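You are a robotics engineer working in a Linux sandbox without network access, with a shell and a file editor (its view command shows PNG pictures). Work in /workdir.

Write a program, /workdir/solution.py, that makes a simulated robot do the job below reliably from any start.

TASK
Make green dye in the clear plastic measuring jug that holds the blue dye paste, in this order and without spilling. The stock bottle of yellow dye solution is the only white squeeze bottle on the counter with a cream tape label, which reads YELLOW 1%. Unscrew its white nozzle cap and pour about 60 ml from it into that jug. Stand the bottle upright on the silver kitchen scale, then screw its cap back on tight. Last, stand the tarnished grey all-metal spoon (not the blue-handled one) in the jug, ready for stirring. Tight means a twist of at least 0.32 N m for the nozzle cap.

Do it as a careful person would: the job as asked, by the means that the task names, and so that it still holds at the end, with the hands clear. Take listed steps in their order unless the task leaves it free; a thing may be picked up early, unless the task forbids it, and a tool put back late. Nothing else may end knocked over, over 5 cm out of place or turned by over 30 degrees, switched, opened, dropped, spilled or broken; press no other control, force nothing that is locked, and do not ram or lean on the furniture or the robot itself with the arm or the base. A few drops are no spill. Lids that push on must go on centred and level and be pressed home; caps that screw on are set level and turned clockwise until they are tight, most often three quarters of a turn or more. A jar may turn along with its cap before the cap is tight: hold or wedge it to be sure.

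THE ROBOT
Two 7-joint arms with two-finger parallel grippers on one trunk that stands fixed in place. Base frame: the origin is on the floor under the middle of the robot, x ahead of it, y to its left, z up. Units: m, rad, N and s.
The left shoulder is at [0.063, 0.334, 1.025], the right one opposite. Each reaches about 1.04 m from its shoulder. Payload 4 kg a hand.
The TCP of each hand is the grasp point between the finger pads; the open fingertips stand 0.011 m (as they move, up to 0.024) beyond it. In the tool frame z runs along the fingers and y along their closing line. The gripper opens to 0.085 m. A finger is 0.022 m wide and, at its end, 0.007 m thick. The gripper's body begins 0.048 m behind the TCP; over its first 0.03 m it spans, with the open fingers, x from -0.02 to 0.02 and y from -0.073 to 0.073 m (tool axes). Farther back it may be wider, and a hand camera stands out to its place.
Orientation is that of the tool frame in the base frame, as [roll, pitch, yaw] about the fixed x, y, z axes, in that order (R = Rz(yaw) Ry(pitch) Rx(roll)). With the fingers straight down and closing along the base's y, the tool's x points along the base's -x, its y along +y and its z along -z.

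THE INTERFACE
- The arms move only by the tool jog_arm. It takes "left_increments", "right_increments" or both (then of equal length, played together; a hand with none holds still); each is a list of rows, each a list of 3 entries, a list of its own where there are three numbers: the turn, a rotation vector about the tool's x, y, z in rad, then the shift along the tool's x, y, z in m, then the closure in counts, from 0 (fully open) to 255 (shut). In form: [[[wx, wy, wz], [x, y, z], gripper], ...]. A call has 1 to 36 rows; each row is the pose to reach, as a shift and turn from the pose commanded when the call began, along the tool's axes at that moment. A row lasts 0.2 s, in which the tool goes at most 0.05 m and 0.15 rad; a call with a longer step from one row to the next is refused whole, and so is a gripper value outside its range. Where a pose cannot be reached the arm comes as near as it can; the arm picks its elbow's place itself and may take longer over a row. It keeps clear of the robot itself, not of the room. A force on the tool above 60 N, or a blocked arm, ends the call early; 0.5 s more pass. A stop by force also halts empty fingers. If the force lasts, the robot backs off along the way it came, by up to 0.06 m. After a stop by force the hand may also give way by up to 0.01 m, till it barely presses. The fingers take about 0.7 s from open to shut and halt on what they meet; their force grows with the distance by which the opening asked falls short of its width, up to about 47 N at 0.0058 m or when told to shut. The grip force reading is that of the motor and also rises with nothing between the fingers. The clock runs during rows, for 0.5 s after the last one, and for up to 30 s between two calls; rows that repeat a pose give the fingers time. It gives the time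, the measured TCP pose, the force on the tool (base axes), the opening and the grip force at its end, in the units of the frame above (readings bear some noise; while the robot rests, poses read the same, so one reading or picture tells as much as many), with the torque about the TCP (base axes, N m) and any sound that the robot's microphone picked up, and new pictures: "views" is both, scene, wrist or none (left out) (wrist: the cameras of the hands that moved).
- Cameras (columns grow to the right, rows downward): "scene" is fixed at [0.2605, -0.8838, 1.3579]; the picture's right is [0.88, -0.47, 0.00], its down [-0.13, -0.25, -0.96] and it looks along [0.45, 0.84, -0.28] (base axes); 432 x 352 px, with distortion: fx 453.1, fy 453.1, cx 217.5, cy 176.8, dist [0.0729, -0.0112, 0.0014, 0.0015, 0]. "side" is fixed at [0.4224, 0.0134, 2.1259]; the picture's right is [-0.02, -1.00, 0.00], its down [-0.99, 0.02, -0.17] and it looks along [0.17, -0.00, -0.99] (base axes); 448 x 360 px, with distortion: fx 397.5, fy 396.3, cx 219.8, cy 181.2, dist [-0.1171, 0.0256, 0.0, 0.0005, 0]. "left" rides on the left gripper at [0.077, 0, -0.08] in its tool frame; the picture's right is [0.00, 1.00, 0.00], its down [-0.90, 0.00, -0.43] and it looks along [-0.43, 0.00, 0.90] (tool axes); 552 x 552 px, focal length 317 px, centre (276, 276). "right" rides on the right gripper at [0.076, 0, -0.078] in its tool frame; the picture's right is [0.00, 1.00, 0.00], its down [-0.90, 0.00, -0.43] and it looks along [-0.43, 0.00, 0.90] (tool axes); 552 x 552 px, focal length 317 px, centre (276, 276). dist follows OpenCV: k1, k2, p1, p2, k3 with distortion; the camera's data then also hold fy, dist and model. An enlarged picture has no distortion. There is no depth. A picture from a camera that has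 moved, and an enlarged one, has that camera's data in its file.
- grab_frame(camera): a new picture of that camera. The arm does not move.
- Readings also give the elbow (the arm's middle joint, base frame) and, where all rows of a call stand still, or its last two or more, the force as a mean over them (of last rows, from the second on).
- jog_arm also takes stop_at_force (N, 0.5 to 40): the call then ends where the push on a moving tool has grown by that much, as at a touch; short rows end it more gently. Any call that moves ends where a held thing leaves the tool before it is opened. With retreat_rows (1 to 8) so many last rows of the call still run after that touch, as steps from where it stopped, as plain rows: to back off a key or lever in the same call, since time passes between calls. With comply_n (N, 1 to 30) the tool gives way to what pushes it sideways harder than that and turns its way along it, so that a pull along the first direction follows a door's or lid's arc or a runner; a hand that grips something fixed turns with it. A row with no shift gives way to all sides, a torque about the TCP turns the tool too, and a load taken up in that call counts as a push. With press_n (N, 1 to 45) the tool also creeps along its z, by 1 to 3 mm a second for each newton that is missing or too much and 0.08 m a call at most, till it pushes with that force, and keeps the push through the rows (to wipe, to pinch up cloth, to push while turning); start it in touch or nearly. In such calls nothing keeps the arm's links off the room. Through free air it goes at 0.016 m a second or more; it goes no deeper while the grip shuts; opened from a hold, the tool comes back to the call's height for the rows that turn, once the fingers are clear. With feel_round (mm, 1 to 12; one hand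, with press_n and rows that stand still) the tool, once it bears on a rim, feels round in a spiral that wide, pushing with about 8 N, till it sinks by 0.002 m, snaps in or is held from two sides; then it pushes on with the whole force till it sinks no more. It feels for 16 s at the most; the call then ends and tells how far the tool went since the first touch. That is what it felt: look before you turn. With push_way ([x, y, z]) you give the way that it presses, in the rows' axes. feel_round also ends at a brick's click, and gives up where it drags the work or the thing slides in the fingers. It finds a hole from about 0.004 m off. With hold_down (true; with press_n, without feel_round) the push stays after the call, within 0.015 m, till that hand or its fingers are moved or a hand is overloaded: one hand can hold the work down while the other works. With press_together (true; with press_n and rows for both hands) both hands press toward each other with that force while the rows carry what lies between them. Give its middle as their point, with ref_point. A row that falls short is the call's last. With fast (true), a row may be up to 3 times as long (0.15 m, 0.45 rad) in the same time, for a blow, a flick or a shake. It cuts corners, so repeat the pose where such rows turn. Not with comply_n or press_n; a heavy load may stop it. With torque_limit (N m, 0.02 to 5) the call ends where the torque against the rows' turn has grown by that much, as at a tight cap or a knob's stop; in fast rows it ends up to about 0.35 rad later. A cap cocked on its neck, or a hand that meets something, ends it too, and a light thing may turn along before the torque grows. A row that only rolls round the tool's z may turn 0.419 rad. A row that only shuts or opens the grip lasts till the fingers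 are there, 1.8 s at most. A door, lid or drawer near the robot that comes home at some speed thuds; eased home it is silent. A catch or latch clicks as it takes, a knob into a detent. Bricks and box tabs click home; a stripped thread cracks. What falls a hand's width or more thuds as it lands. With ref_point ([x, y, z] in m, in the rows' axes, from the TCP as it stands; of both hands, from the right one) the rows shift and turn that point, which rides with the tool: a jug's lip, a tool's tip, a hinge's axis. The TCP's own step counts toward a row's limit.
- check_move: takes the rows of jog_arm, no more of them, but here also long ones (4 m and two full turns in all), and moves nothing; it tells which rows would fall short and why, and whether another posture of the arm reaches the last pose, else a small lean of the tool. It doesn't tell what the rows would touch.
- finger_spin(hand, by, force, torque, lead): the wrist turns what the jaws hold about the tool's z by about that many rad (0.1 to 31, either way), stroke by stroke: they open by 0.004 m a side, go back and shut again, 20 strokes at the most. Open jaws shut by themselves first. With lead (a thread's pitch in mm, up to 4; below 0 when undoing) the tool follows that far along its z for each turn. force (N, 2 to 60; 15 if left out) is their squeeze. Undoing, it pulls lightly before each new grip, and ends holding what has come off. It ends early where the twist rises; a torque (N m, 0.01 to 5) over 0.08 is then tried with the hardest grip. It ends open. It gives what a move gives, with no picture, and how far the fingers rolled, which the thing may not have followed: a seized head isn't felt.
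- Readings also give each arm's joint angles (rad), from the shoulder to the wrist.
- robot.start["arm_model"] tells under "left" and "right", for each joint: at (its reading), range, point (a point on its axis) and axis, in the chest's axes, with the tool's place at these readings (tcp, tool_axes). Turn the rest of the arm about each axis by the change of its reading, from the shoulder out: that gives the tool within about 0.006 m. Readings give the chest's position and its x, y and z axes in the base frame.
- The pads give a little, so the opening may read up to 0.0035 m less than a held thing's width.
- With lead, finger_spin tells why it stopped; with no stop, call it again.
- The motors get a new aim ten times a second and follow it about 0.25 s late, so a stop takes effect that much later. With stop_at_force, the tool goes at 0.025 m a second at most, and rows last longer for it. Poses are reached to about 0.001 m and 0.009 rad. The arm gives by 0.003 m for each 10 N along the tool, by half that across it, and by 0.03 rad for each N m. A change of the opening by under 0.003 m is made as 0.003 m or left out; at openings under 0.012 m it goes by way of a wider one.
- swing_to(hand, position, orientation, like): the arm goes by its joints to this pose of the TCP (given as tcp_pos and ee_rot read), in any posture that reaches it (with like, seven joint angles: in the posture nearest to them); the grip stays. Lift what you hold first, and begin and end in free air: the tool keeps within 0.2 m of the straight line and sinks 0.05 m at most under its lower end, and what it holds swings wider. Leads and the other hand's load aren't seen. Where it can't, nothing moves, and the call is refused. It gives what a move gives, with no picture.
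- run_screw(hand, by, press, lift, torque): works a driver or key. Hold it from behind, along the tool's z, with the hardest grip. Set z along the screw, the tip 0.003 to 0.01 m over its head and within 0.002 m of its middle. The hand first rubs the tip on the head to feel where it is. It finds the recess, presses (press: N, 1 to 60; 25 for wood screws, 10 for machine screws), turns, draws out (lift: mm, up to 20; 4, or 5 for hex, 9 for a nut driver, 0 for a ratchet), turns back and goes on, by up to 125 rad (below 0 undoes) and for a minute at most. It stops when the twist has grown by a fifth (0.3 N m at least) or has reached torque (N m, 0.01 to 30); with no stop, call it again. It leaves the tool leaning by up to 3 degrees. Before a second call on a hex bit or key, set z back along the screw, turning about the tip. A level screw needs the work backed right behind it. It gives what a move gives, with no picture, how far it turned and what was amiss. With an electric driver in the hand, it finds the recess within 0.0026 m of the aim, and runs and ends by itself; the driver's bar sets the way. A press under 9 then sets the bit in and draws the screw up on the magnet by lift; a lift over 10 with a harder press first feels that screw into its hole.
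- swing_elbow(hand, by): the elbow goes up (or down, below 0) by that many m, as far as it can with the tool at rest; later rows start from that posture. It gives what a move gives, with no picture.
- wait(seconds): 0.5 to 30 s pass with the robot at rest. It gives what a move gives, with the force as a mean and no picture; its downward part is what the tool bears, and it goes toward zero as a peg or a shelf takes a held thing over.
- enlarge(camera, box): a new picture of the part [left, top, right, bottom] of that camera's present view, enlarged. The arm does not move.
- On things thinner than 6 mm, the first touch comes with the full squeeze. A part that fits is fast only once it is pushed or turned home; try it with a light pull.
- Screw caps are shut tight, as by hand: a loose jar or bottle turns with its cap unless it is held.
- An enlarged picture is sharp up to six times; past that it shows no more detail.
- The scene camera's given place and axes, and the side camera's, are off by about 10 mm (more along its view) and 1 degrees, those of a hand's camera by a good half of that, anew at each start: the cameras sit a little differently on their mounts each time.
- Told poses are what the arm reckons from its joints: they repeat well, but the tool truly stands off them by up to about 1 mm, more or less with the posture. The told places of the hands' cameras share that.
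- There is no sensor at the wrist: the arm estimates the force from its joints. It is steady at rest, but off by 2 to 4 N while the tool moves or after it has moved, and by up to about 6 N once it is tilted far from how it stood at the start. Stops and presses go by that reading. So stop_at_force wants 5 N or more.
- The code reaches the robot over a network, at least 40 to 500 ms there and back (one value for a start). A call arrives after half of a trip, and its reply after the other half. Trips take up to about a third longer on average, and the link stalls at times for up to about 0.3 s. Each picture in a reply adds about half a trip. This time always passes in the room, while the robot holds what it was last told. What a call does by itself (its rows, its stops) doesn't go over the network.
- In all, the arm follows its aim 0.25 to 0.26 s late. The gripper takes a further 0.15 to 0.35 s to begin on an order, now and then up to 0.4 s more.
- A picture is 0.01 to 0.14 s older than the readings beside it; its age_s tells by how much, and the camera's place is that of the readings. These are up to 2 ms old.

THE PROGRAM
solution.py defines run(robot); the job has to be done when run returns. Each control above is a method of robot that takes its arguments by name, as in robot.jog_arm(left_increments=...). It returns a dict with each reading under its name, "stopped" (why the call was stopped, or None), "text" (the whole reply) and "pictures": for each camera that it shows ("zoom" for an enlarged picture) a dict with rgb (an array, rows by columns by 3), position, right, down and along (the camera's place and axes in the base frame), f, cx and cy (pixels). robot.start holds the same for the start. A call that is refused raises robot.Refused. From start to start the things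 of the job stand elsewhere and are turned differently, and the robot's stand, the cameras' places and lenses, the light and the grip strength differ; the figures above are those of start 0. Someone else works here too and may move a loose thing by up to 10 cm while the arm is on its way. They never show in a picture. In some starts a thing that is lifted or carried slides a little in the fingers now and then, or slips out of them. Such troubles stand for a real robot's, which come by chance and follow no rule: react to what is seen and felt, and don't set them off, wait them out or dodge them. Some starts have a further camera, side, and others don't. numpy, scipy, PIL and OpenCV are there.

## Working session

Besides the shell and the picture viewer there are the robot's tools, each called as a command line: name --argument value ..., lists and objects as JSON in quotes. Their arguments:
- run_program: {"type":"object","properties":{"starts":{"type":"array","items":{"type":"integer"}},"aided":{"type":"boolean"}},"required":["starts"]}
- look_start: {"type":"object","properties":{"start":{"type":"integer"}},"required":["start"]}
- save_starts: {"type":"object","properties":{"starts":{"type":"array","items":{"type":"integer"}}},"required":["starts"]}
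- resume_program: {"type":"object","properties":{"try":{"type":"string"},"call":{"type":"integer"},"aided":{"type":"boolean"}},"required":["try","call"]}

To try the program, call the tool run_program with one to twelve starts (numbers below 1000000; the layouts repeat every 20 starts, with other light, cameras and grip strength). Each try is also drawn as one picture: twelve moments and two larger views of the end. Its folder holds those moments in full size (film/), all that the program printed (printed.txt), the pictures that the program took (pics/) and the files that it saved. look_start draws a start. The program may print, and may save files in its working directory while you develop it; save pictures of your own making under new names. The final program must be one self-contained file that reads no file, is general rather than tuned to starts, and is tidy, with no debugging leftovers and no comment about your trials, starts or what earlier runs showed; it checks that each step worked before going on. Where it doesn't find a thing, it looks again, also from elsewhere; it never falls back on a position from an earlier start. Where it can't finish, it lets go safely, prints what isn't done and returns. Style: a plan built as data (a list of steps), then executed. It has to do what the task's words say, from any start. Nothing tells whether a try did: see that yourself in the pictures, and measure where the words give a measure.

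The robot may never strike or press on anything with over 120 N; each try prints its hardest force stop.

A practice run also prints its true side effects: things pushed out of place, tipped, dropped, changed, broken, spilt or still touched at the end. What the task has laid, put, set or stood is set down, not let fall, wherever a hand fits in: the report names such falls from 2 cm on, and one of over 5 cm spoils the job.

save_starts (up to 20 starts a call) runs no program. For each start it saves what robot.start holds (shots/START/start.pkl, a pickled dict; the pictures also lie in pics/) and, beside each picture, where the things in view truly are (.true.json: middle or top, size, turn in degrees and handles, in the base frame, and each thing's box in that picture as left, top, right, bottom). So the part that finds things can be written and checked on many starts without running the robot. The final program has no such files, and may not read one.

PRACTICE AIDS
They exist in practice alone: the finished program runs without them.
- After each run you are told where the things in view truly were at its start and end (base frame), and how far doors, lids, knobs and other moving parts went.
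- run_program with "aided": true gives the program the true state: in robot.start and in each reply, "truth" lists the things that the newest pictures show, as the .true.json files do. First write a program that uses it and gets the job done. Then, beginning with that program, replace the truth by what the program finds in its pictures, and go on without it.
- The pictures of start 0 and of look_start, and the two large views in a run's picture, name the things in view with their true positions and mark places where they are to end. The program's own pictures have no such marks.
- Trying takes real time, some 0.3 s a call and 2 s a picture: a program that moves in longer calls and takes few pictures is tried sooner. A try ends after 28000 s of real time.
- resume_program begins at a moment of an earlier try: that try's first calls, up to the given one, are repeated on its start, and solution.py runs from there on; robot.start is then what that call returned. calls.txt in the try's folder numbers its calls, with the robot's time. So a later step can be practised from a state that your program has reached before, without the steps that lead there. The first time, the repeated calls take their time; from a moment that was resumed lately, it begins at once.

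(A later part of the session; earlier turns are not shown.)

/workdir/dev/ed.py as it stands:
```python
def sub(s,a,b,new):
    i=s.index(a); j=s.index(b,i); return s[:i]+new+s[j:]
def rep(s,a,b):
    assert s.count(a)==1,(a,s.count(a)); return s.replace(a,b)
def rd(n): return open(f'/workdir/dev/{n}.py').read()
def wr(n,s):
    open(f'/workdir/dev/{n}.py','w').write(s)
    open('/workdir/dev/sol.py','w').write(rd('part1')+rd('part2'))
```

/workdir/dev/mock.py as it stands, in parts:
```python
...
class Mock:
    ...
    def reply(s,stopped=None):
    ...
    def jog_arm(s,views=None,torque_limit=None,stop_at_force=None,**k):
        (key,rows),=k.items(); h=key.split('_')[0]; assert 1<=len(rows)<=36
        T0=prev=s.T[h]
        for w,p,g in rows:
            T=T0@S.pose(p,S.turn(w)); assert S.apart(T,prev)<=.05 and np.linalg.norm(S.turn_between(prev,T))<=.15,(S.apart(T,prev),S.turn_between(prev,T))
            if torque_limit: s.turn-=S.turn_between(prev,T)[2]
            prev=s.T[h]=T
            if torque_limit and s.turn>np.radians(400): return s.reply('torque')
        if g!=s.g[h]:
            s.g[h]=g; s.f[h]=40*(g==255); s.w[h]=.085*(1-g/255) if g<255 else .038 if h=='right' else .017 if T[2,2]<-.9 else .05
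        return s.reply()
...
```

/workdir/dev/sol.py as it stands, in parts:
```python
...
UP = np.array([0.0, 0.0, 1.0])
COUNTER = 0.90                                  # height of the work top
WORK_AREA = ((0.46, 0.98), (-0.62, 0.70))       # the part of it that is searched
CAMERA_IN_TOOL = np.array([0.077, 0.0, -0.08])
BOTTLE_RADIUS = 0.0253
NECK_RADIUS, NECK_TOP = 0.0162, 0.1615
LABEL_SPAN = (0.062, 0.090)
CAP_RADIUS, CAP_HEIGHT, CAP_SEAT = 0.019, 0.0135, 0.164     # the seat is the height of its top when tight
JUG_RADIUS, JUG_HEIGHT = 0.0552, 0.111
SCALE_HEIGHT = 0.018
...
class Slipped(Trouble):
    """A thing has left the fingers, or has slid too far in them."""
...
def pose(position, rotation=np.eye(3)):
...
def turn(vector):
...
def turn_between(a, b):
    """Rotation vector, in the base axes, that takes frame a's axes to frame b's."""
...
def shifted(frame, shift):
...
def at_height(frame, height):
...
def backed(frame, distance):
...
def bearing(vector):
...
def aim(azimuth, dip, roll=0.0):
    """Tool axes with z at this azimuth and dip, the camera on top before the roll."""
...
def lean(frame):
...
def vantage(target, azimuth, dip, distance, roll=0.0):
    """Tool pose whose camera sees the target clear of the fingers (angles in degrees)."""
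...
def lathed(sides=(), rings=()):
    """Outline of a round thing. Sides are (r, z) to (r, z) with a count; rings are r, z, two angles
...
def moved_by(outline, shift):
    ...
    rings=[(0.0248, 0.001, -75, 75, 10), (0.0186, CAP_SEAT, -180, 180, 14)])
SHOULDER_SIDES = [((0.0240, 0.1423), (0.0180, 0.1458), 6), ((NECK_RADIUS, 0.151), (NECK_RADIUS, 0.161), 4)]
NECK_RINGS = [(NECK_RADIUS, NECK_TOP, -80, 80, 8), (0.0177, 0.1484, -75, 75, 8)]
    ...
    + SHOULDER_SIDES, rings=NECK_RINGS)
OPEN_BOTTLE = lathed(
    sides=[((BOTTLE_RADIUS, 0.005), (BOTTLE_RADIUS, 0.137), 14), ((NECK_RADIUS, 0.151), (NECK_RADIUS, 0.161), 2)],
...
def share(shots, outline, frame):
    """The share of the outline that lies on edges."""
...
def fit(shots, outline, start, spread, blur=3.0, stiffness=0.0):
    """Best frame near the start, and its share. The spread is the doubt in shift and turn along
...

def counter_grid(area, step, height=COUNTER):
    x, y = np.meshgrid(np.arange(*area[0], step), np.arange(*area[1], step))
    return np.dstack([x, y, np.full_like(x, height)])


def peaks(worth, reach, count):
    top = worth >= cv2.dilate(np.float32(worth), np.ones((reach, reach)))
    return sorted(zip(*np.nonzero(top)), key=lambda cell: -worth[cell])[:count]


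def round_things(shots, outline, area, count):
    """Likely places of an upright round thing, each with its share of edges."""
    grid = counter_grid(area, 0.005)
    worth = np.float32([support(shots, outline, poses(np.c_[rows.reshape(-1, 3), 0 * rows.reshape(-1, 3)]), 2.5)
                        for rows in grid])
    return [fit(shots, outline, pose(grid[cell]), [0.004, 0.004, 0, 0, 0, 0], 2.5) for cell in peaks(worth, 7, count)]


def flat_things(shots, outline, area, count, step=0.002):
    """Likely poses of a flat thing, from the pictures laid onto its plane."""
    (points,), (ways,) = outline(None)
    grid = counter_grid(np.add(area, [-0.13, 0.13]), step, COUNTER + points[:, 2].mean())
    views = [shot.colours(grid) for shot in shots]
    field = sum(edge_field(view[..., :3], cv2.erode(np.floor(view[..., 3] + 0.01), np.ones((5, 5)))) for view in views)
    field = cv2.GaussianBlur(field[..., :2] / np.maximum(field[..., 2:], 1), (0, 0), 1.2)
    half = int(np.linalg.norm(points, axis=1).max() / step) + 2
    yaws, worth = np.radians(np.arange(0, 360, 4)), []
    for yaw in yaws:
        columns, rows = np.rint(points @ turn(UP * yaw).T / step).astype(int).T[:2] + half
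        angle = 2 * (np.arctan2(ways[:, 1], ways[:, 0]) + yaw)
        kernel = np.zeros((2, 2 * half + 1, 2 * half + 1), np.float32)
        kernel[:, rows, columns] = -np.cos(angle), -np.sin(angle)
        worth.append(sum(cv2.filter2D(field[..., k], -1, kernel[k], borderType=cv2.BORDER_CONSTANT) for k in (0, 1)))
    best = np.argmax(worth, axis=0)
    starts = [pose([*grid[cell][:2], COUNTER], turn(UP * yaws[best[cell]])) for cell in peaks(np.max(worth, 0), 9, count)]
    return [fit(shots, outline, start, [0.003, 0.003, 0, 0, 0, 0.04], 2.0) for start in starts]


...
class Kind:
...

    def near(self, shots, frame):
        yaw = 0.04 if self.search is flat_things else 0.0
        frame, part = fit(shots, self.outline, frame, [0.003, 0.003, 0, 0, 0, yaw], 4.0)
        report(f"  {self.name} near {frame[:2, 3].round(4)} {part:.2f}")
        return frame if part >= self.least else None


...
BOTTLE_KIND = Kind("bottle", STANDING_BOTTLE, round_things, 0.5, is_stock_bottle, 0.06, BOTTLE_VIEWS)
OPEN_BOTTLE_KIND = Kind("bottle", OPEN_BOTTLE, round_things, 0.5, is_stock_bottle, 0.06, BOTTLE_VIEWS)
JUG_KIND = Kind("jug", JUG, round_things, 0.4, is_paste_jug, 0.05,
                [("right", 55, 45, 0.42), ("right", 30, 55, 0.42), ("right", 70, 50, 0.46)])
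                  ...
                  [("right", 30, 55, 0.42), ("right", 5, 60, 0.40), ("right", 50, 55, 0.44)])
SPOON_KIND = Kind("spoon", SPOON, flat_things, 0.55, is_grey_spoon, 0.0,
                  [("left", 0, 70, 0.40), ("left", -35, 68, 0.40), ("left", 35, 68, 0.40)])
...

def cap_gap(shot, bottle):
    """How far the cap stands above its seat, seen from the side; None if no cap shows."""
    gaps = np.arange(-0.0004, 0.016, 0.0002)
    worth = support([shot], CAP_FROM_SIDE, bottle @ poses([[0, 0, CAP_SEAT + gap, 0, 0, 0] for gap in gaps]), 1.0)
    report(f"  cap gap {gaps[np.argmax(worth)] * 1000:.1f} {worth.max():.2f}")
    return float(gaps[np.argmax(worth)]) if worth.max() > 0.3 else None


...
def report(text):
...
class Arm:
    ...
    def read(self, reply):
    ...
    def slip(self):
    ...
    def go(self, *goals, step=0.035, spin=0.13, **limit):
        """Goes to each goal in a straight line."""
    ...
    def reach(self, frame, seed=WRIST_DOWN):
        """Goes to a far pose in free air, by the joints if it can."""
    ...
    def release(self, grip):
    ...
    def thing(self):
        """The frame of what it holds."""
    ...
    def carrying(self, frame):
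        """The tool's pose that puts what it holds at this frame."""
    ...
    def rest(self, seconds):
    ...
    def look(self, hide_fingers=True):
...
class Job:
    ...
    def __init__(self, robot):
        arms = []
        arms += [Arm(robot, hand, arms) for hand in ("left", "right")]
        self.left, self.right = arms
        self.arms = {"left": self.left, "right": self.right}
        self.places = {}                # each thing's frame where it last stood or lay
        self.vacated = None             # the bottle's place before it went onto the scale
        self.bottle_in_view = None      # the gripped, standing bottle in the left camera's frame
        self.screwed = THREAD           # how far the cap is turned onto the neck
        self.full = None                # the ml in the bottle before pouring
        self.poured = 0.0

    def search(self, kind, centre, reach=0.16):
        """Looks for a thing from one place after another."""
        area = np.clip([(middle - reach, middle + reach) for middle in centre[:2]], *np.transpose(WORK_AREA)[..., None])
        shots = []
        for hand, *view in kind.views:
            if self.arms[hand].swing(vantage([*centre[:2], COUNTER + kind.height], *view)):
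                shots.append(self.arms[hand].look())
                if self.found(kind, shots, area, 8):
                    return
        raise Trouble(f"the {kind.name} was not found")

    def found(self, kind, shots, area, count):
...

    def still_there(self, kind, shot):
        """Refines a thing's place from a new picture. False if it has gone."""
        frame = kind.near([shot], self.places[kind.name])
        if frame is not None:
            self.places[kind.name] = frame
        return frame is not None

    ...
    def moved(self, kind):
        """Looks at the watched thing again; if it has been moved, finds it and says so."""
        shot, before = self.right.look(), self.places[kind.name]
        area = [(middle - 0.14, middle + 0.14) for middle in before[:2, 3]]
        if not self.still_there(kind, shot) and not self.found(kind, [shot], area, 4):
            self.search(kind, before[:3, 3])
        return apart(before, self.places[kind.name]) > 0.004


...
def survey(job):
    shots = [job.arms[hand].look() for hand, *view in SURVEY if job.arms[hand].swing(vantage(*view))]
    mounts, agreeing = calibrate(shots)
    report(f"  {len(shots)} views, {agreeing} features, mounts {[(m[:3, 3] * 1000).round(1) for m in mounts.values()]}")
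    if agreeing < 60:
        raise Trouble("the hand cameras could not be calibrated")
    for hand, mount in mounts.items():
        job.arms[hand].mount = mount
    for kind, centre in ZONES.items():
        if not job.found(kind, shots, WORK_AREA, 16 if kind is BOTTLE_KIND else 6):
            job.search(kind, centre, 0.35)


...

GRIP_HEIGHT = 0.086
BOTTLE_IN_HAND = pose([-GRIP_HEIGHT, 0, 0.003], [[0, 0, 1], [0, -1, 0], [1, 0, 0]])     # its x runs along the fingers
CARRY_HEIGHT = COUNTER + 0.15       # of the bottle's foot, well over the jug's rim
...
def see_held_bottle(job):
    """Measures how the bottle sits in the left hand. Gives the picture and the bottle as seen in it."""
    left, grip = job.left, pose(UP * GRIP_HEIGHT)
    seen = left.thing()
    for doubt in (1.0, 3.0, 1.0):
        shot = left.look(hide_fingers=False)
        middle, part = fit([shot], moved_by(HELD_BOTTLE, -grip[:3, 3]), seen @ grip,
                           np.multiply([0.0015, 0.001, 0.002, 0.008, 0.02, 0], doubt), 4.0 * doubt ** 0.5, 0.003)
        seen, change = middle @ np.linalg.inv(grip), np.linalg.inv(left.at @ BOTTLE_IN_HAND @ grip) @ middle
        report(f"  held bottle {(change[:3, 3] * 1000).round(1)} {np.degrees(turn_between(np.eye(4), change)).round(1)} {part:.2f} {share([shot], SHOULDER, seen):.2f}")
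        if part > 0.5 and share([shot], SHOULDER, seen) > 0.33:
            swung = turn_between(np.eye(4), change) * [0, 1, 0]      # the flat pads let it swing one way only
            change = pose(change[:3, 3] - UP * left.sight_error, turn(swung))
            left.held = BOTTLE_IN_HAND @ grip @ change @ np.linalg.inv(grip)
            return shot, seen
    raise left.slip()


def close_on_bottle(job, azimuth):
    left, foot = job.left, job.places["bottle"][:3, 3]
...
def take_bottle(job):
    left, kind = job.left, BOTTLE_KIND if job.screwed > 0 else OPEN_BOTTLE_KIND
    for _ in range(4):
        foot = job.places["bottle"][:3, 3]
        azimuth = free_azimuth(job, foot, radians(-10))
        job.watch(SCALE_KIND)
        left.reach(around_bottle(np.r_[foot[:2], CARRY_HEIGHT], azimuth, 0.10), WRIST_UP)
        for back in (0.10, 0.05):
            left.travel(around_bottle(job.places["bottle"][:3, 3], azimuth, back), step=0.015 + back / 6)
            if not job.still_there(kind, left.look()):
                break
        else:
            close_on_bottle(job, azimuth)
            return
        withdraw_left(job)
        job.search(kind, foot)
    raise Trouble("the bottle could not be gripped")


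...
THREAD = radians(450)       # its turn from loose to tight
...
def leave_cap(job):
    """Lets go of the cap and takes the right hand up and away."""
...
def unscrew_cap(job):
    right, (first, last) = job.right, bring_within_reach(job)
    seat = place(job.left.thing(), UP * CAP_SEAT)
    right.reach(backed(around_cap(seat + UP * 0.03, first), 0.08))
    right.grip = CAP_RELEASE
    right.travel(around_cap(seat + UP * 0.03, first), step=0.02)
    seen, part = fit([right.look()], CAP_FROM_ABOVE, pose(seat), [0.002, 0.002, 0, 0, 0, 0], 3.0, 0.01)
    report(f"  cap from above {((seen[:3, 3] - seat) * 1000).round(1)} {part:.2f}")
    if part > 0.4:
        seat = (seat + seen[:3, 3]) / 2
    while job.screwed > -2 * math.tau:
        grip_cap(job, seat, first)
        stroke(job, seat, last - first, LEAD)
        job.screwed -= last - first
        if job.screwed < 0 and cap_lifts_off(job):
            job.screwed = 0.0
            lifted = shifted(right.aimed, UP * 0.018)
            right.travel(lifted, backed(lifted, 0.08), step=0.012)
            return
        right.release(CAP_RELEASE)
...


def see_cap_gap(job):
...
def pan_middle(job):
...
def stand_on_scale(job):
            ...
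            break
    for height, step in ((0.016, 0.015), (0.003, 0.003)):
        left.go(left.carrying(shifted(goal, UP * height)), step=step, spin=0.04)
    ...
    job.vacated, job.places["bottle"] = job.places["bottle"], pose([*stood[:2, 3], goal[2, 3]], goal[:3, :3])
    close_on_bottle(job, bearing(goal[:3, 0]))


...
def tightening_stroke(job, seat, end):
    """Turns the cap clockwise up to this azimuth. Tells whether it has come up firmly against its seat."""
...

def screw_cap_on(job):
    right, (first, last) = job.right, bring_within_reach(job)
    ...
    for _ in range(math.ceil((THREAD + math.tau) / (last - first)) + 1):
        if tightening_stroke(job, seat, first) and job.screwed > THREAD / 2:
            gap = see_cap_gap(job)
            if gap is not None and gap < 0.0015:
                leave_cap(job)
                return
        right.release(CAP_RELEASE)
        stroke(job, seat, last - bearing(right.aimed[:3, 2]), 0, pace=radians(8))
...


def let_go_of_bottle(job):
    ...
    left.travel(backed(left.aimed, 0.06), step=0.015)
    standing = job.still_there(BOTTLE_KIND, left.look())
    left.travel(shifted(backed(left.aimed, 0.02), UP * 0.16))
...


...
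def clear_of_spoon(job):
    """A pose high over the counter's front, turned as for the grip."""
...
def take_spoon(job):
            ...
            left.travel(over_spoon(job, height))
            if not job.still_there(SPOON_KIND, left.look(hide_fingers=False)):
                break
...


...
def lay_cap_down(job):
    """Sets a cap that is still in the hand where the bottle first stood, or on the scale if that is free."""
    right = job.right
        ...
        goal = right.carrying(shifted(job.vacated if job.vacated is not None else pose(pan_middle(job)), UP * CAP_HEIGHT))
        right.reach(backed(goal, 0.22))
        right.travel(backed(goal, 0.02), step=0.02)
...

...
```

```bash
cd /workdir/dev && python - <<'E'
from ed import *
s=rd('part1')
s=rep(s,"WORK_AREA = ((0.46, 0.98), (-0.62, 0.70))       # the part of it that is searched","WORK_AREA = np.array([[0.46, -0.62, COUNTER], [0.98, 0.70, COUNTER]])       # corners of the part that is searched")
s=sub(s,"SHOULDER_SIDES =","OPEN_BOTTLE =",'''TOP_SIDES = [((BOTTLE_RADIUS, 0.1385), (0.0240, 0.1423), 3), ((0.0240, 0.1423), (0.0180, 0.1458), 4),
             ((NECK_RADIUS, 0.151), (NECK_RADIUS, 0.161), 4)]
TOP_RINGS = [(NECK_RADIUS, NECK_TOP, -75, 75, 10), (NECK_RADIUS, NECK_TOP, 105, 255, 10), (0.0177, 0.1484, -75, 75, 8)]
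BOTTLE_TOP = lathed(TOP_SIDES, TOP_RINGS)
HELD_BOTTLE = lathed([((BOTTLE_RADIUS, 0.100), (BOTTLE_RADIUS, 0.137), 12),
                      ((BOTTLE_RADIUS, 0.020), (BOTTLE_RADIUS, 0.060), 5), *TOP_SIDES], TOP_RINGS)
''')
s=sub(s,"def counter_grid","def peaks",'''def around(centre, reach):
    """Corners of the part of the work area within this reach, at the centre's height."""
    corners = np.clip([np.subtract(centre, reach), np.add(centre, reach)], *WORK_AREA)
    return np.c_[corners[:, :2], [centre[2]] * 2]


def level_grid(area, step):
    x, y = np.meshgrid(np.arange(*area[:, 0], step), np.arange(*area[:, 1], step))
    return np.dstack([x, y, np.full_like(x, area[0, 2])])


''')
s=rep(s,"grid = counter_grid(area, 0.005)","grid = level_grid(area, 0.005)")
s=rep(s,"grid = counter_grid(np.add(area, [-0.13, 0.13]), step, COUNTER + points[:, 2].mean())","grid = level_grid(area + [[-0.13, -0.13, points[:, 2].mean()], [0.13, 0.13, 0]], step)")
s=rep(s,'''    def near(self, shots, frame):''','''    def near(self, shots, frame, leniency):''')
s=rep(s,"return frame if part >= self.least else None","return frame if part >= self.least - leniency else None")
s=rep(s,'JUG, round_things, 0.4,','JUG, round_things, 0.45,')
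s=rep(s,'SPOON, flat_things, 0.55,','SPOON, flat_things, 0.5,')
s=rep(s,'''def cap_gap(''','''def bottle_between_fingers(shot, expected, unslid):
    """The bottle as the left camera sees it, also where it has slid down and swung; None if unclear."""
    middle = pose(UP * GRIP_HEIGHT)
    outline = moved_by(HELD_BOTTLE, -middle[:3, 3])
    fits = [fit([shot], outline, expected @ middle, [0.0015, 0.001, 0.002, 0.008, 0.02, 0], 4.0, 0.003)]
    fits += [fit([shot], outline, unslid @ middle @ pose(-UP * slide, turn([0, -8 * slide, 0])),
                 [0.002, 0.001, 0.003, 0.008, 0.04, 0], 5.0, 0.003) for slide in (0, 0.007, 0.014, 0.021)]
    seen = max(fits, key=lambda pair: pair[1])[0] @ np.linalg.inv(middle)
    report(f"  bottle fits {[round(f[1], 2) for f in fits]} top {share([shot], BOTTLE_TOP, seen):.2f}")
    return seen if share([shot], BOTTLE_TOP, seen) > 0.42 else None


def cap_gap(''')
s=rep(s,"LABEL_SPAN = (0.062, 0.090)\n","LABEL_SPAN = (0.062, 0.090)\nGRIP_HEIGHT = 0.086\n")
wr('part1',s)

s=rd('part2')
s=rep(s,"GRIP_HEIGHT = 0.086\n","")
s=rep(s,'''        area = np.clip([(middle - reach, middle + reach) for middle in centre[:2]], *np.transpose(WORK_AREA)[..., None])
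''','')
s=rep(s,"vantage([*centre[:2], COUNTER + kind.height], *view)","vantage(centre + UP * kind.height, *view)")
s=rep(s,"if self.found(kind, shots, area, 8):","if self.found(kind, shots, around(centre, reach), 8):")
s=rep(s,'''        area = [(middle - 0.14, middle + 0.14) for middle in before[:2, 3]]
        if not self.still_there(kind, shot) and not self.found(kind, [shot], area, 4):''','''        if not self.still_there(kind, shot) and not self.found(kind, [shot], around(before[:3, 3], 0.14), 4):''')
s=rep(s,"job.search(kind, centre, 0.35)","job.search(kind, np.r_[centre, COUNTER], 0.35)")
s=rep(s,"def still_there(self, kind, shot):","def still_there(self, kind, shot, leniency=0.0):")
s=rep(s,"kind.near([shot], self.places[kind.name])","kind.near([shot], self.places[kind.name], leniency)")
s=rep(s,"        self.vacated = None             # the bottle's place before it went onto the scale\n","        self.uncapped_at = None         # where the bottle stood when its cap came off\n")
s=sub(s,'    left, grip = job.left, pose(UP * GRIP_HEIGHT)\n','    raise left.slip()\n\n\ndef close_on','''    left, grip = job.left, pose(UP * GRIP_HEIGHT)
    for _ in range(2):
        shot = left.look(hide_fingers=False)
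        seen = bottle_between_fingers(shot, left.thing(), left.at @ BOTTLE_IN_HAND)
        if seen is not None:
            change = np.linalg.inv(left.at @ BOTTLE_IN_HAND @ grip) @ seen @ grip
            report(f"  held bottle {(change[:3, 3] * 1000).round(1)} {np.degrees(turn_between(np.eye(4), change)).round(1)}")
            swung = turn_between(np.eye(4), change) * [0, 1, 0]      # the flat pads let it swing one way only
            change = pose(change[:3, 3] - UP * left.sight_error, turn(swung))
            left.held = BOTTLE_IN_HAND @ grip @ change @ np.linalg.inv(grip)
            return shot, seen
''')
s=rep(s,'''    for _ in range(4):
        foot = job.places["bottle"][:3, 3]''','''    for attempt in range(4):
        foot = job.places["bottle"][:3, 3]''')
s=rep(s,"if not job.still_there(kind, left.look()):","if not job.still_there(kind, left.look(), 0.07 * attempt):")
s=rep(s,'''    for _ in range(4):
        left.reach(clear_of_spoon(job))''','''    for attempt in range(4):
        left.reach(clear_of_spoon(job))''')
s=rep(s,"job.still_there(SPOON_KIND, left.look(hide_fingers=False))","job.still_there(SPOON_KIND, left.look(hide_fingers=False), 0.05 + 0.07 * attempt)")
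s=rep(s,"standing = job.still_there(BOTTLE_KIND, left.look())","standing = job.still_there(BOTTLE_KIND, left.look(), 0.1)")
s=rep(s,"            job.screwed = 0.0\n","            job.screwed, job.uncapped_at = 0.0, job.places[\"bottle\"]\n")
s=sub(s,"    for height, step in ((0.016, 0.015), (0.003, 0.003)):","    close_on_bottle(job, bearing(goal[:3, 0]))",'''    left.go(left.carrying(shifted(goal, UP * 0.016)), step=0.015, spin=0.04)
    see_held_bottle(job)
    left.go(left.carrying(shifted(goal, UP * 0.004)), step=0.004, spin=0.04)
    touched = left.go(shifted(left.aimed, -UP * 0.028), step=0.0015, stop_at_force=5)
    report(f"  touched {touched} at {(left.thing()[2, 3] - goal[2, 3]) * 1000:.1f} mm")
    if not touched:
        raise left.slip()
    left.release(40)
    job.places["bottle"] = goal
    left.rest(1.5)
    stood = bottle_between_fingers(left.look(hide_fingers=False), goal, goal)
    report(stood is not None and f"  stands {stood[:3, 3].round(4)} lean {math.degrees(lean(stood)):.1f}")
    if stood is None or lean(stood) > radians(5) or abs(stood[2, 3] - goal[2, 3]) > 0.006:
        raise Slipped("bottle")
    job.places["bottle"] = at_height(stood, goal[2, 3])
''')
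s=rep(s,'''def screw_cap_on(job):''','''def cap_is_down(job):
    """Tells a cap that is home from one that has jammed on its way."""
    gap = see_cap_gap(job)
    if job.screwed > THREAD - radians(40):
        return gap is None or gap < 0.003
    return gap is not None and gap < 0.0015


def screw_cap_on(job):''')
s=rep(s,'''        if tightening_stroke(job, seat, first) and job.screwed > THREAD / 2:
            gap = see_cap_gap(job)
            if gap is not None and gap < 0.0015:
                leave_cap(job)
                return
''','''        if tightening_stroke(job, seat, first) and cap_is_down(job):
            leave_cap(job)
            return
''')
s=sub(s,'''    """Sets a cap that is still''',"        right.reach(backed(goal, 0.22))",'''    """Sets a cap that is still in the hand on the scale, or on the bottle's old place if the scale is taken."""
    right = job.right
    if right.load == "cap":
        spot = job.uncapped_at if job.places["bottle"][2, 3] > COUNTER + 0.01 else pose(pan_middle(job))
        goal = right.carrying(shifted(spot, UP * CAP_HEIGHT))
        job.left.reach(pose([0.42, 0.35, COUNTER + 0.35], aim(0, math.pi / 2)))
''')
wr('part2',s)
m=open('mock.py').read()
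m=rep(m,"            if torque_limit and s.turn>np.radians(400): return s.reply('torque')\n","            if torque_limit and s.turn>np.radians(400): return s.reply('torque')\n            if stop_at_force and T[2,3]<1.0035 and T[0,3]>.6 and T[1,3]<-.28: return s.reply('force')\n")
open('mock.py','w').write(m)
E
python mock.py | cut -c1-150; grep -n "counter_grid\|vacated" sol.py
```

```text
plain 117 |  {'left': [0.51, 0.03, 1.2], 'right': [0.37, -0.24, 1.2]} {'left': 0, 'right': 0}
bottle out 127 | stopped: the bottle ha / set the bottle down / done, with about 60 ml {'left': [0.51, 0.03, 1.2], 'right': [0.37, -0.24, 1.2]} {'left
bottle neck 134 | stopped: the bottle ha / set the bottle down / done, with about 60 ml {'left': [0.51, 0.03, 1.2], 'right': [0.37, -0.24, 1.2]} {'lef
cap 126 | stopped: the cap has s / look for the cap / done, with about 60 ml {'left': [0.51, 0.03, 1.2], 'right': [0.37, -0.24, 1.2]} {'left': 0, 'rig
cap2 130 | stopped: the cap has s / look for the cap / done, with about 60 ml {'left': [0.51, 0.03, 1.2], 'right': [0.37, -0.24, 1.2]} {'left': 0, 'ri
spoon 128 | stopped: the spoon has / look for the spoon / done, with about 60 ml {'left': [0.51, 0.03, 1.2], 'right': [0.37, -0.24, 1.2]} {'left': 0, 
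spoon2 129 | stopped: the spoon has / look for the spoon / done, with about 60 ml {'left': [0.51, 0.03, 1.2], 'right': [0.37, -0.24, 1.2]} {'left': 0,
fail find 3 117 | done, with about 60 ml {'left': [0.51, 0.03, 1.2], 'right': [0.37, -0.24, 1.2]} {'left': 0, 'right': 0}
fail take hold 4 22 | stopped: test / not done: take hold of {'left': [0.42, -0.18, 1.2], 'right': [0.42, -0.47, 1.2]} {'left': 0, 'right': 0}
fail unscrew 6 32 | stopped: test / not done: unscrew its  {'left': [0.47, -0.19, 1.2], 'right': [0.54, -0.25, 1.2]} {'left': 0, 'right': 0}
fail pour 8 68 | stopped: test / not done: pour 60 ml i {'left': [0.39, 0.35, 1.25], 'right': [0.49, -0.35, 1.2]} {'left': 0, 'right': 0}
fail stand the bottle 4 75 | stopped: test / not done: stand the bo {'left': [0.39, 0.35, 1.25], 'right': [0.49, -0.35, 1.2]} {'left': 0, 'right': 0}
fail screw 2 79 | stopped: test / not done: screw its ca {'left': [0.39, 0.35, 1.25], 'right': [0.45, -0.18, 1.2]} {'left': 0, 'right': 0}
fail screw 12 86 | stopped: test / not done: screw its ca {'left': [0.54, -0.29, 1.2], 'right': [0.58, -0.31, 1.2]} {'left': 0, 'right': 0}
fail stand the spoon 4 120 | stopped: test / not done: stand the sp {'left': [0.37, 0.38, 1.2], 'right': [0.37, -0.24, 1.2]} {'left': 0, 'right': 0}
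```

```bash
cd /workdir; ls; ls dev runs | head -100; wc -l dev/part1.py dev/part2.py dev/sol.py; cat solution.py
```

```text
dev
m.png
m2.png
m_left.png
m_right.png
m_scene.png
m_side.png
pics
runs
shots
solution.py
start0
dev:
__pycache__
cal.py
cal2.py
clear.py
data.py
ed.py
exp.py
kin.py
lg.py
lib0.py
mock.py
mont.py
part1.py
part1_v16.py
part2.py
part2_v16.py
show.py
sol.py
surv.py
t1.py
t2.py
t3.py
tr.py
wrap.py

runs:
002_start0
003_start0
004_start0
005_start0
006_start0
007_start0
008_start0
009_start0
010_start0
011_start0
012_start0
013_start19
013_start2
013_start4
013_start7
014_start0
015_start1
015_start2
015_start3
015_start4
016_start10
016_start11
016_start19
016_start5
016_start6
016_start7
016_start8
016_start9
017_start12
017_start13
017_start14
017_start15
017_start16
017_start17
017_start18
017_start20
017_start21
017_start22
017_start5
017_start6
   544 dev/part1.py
   852 dev/part2.py
  1396 dev/sol.py
  2792 total
import sys; sys.path.insert(0,'/workdir/dev')
import wrap
def run(robot): wrap.run(robot,quiet=True)
```

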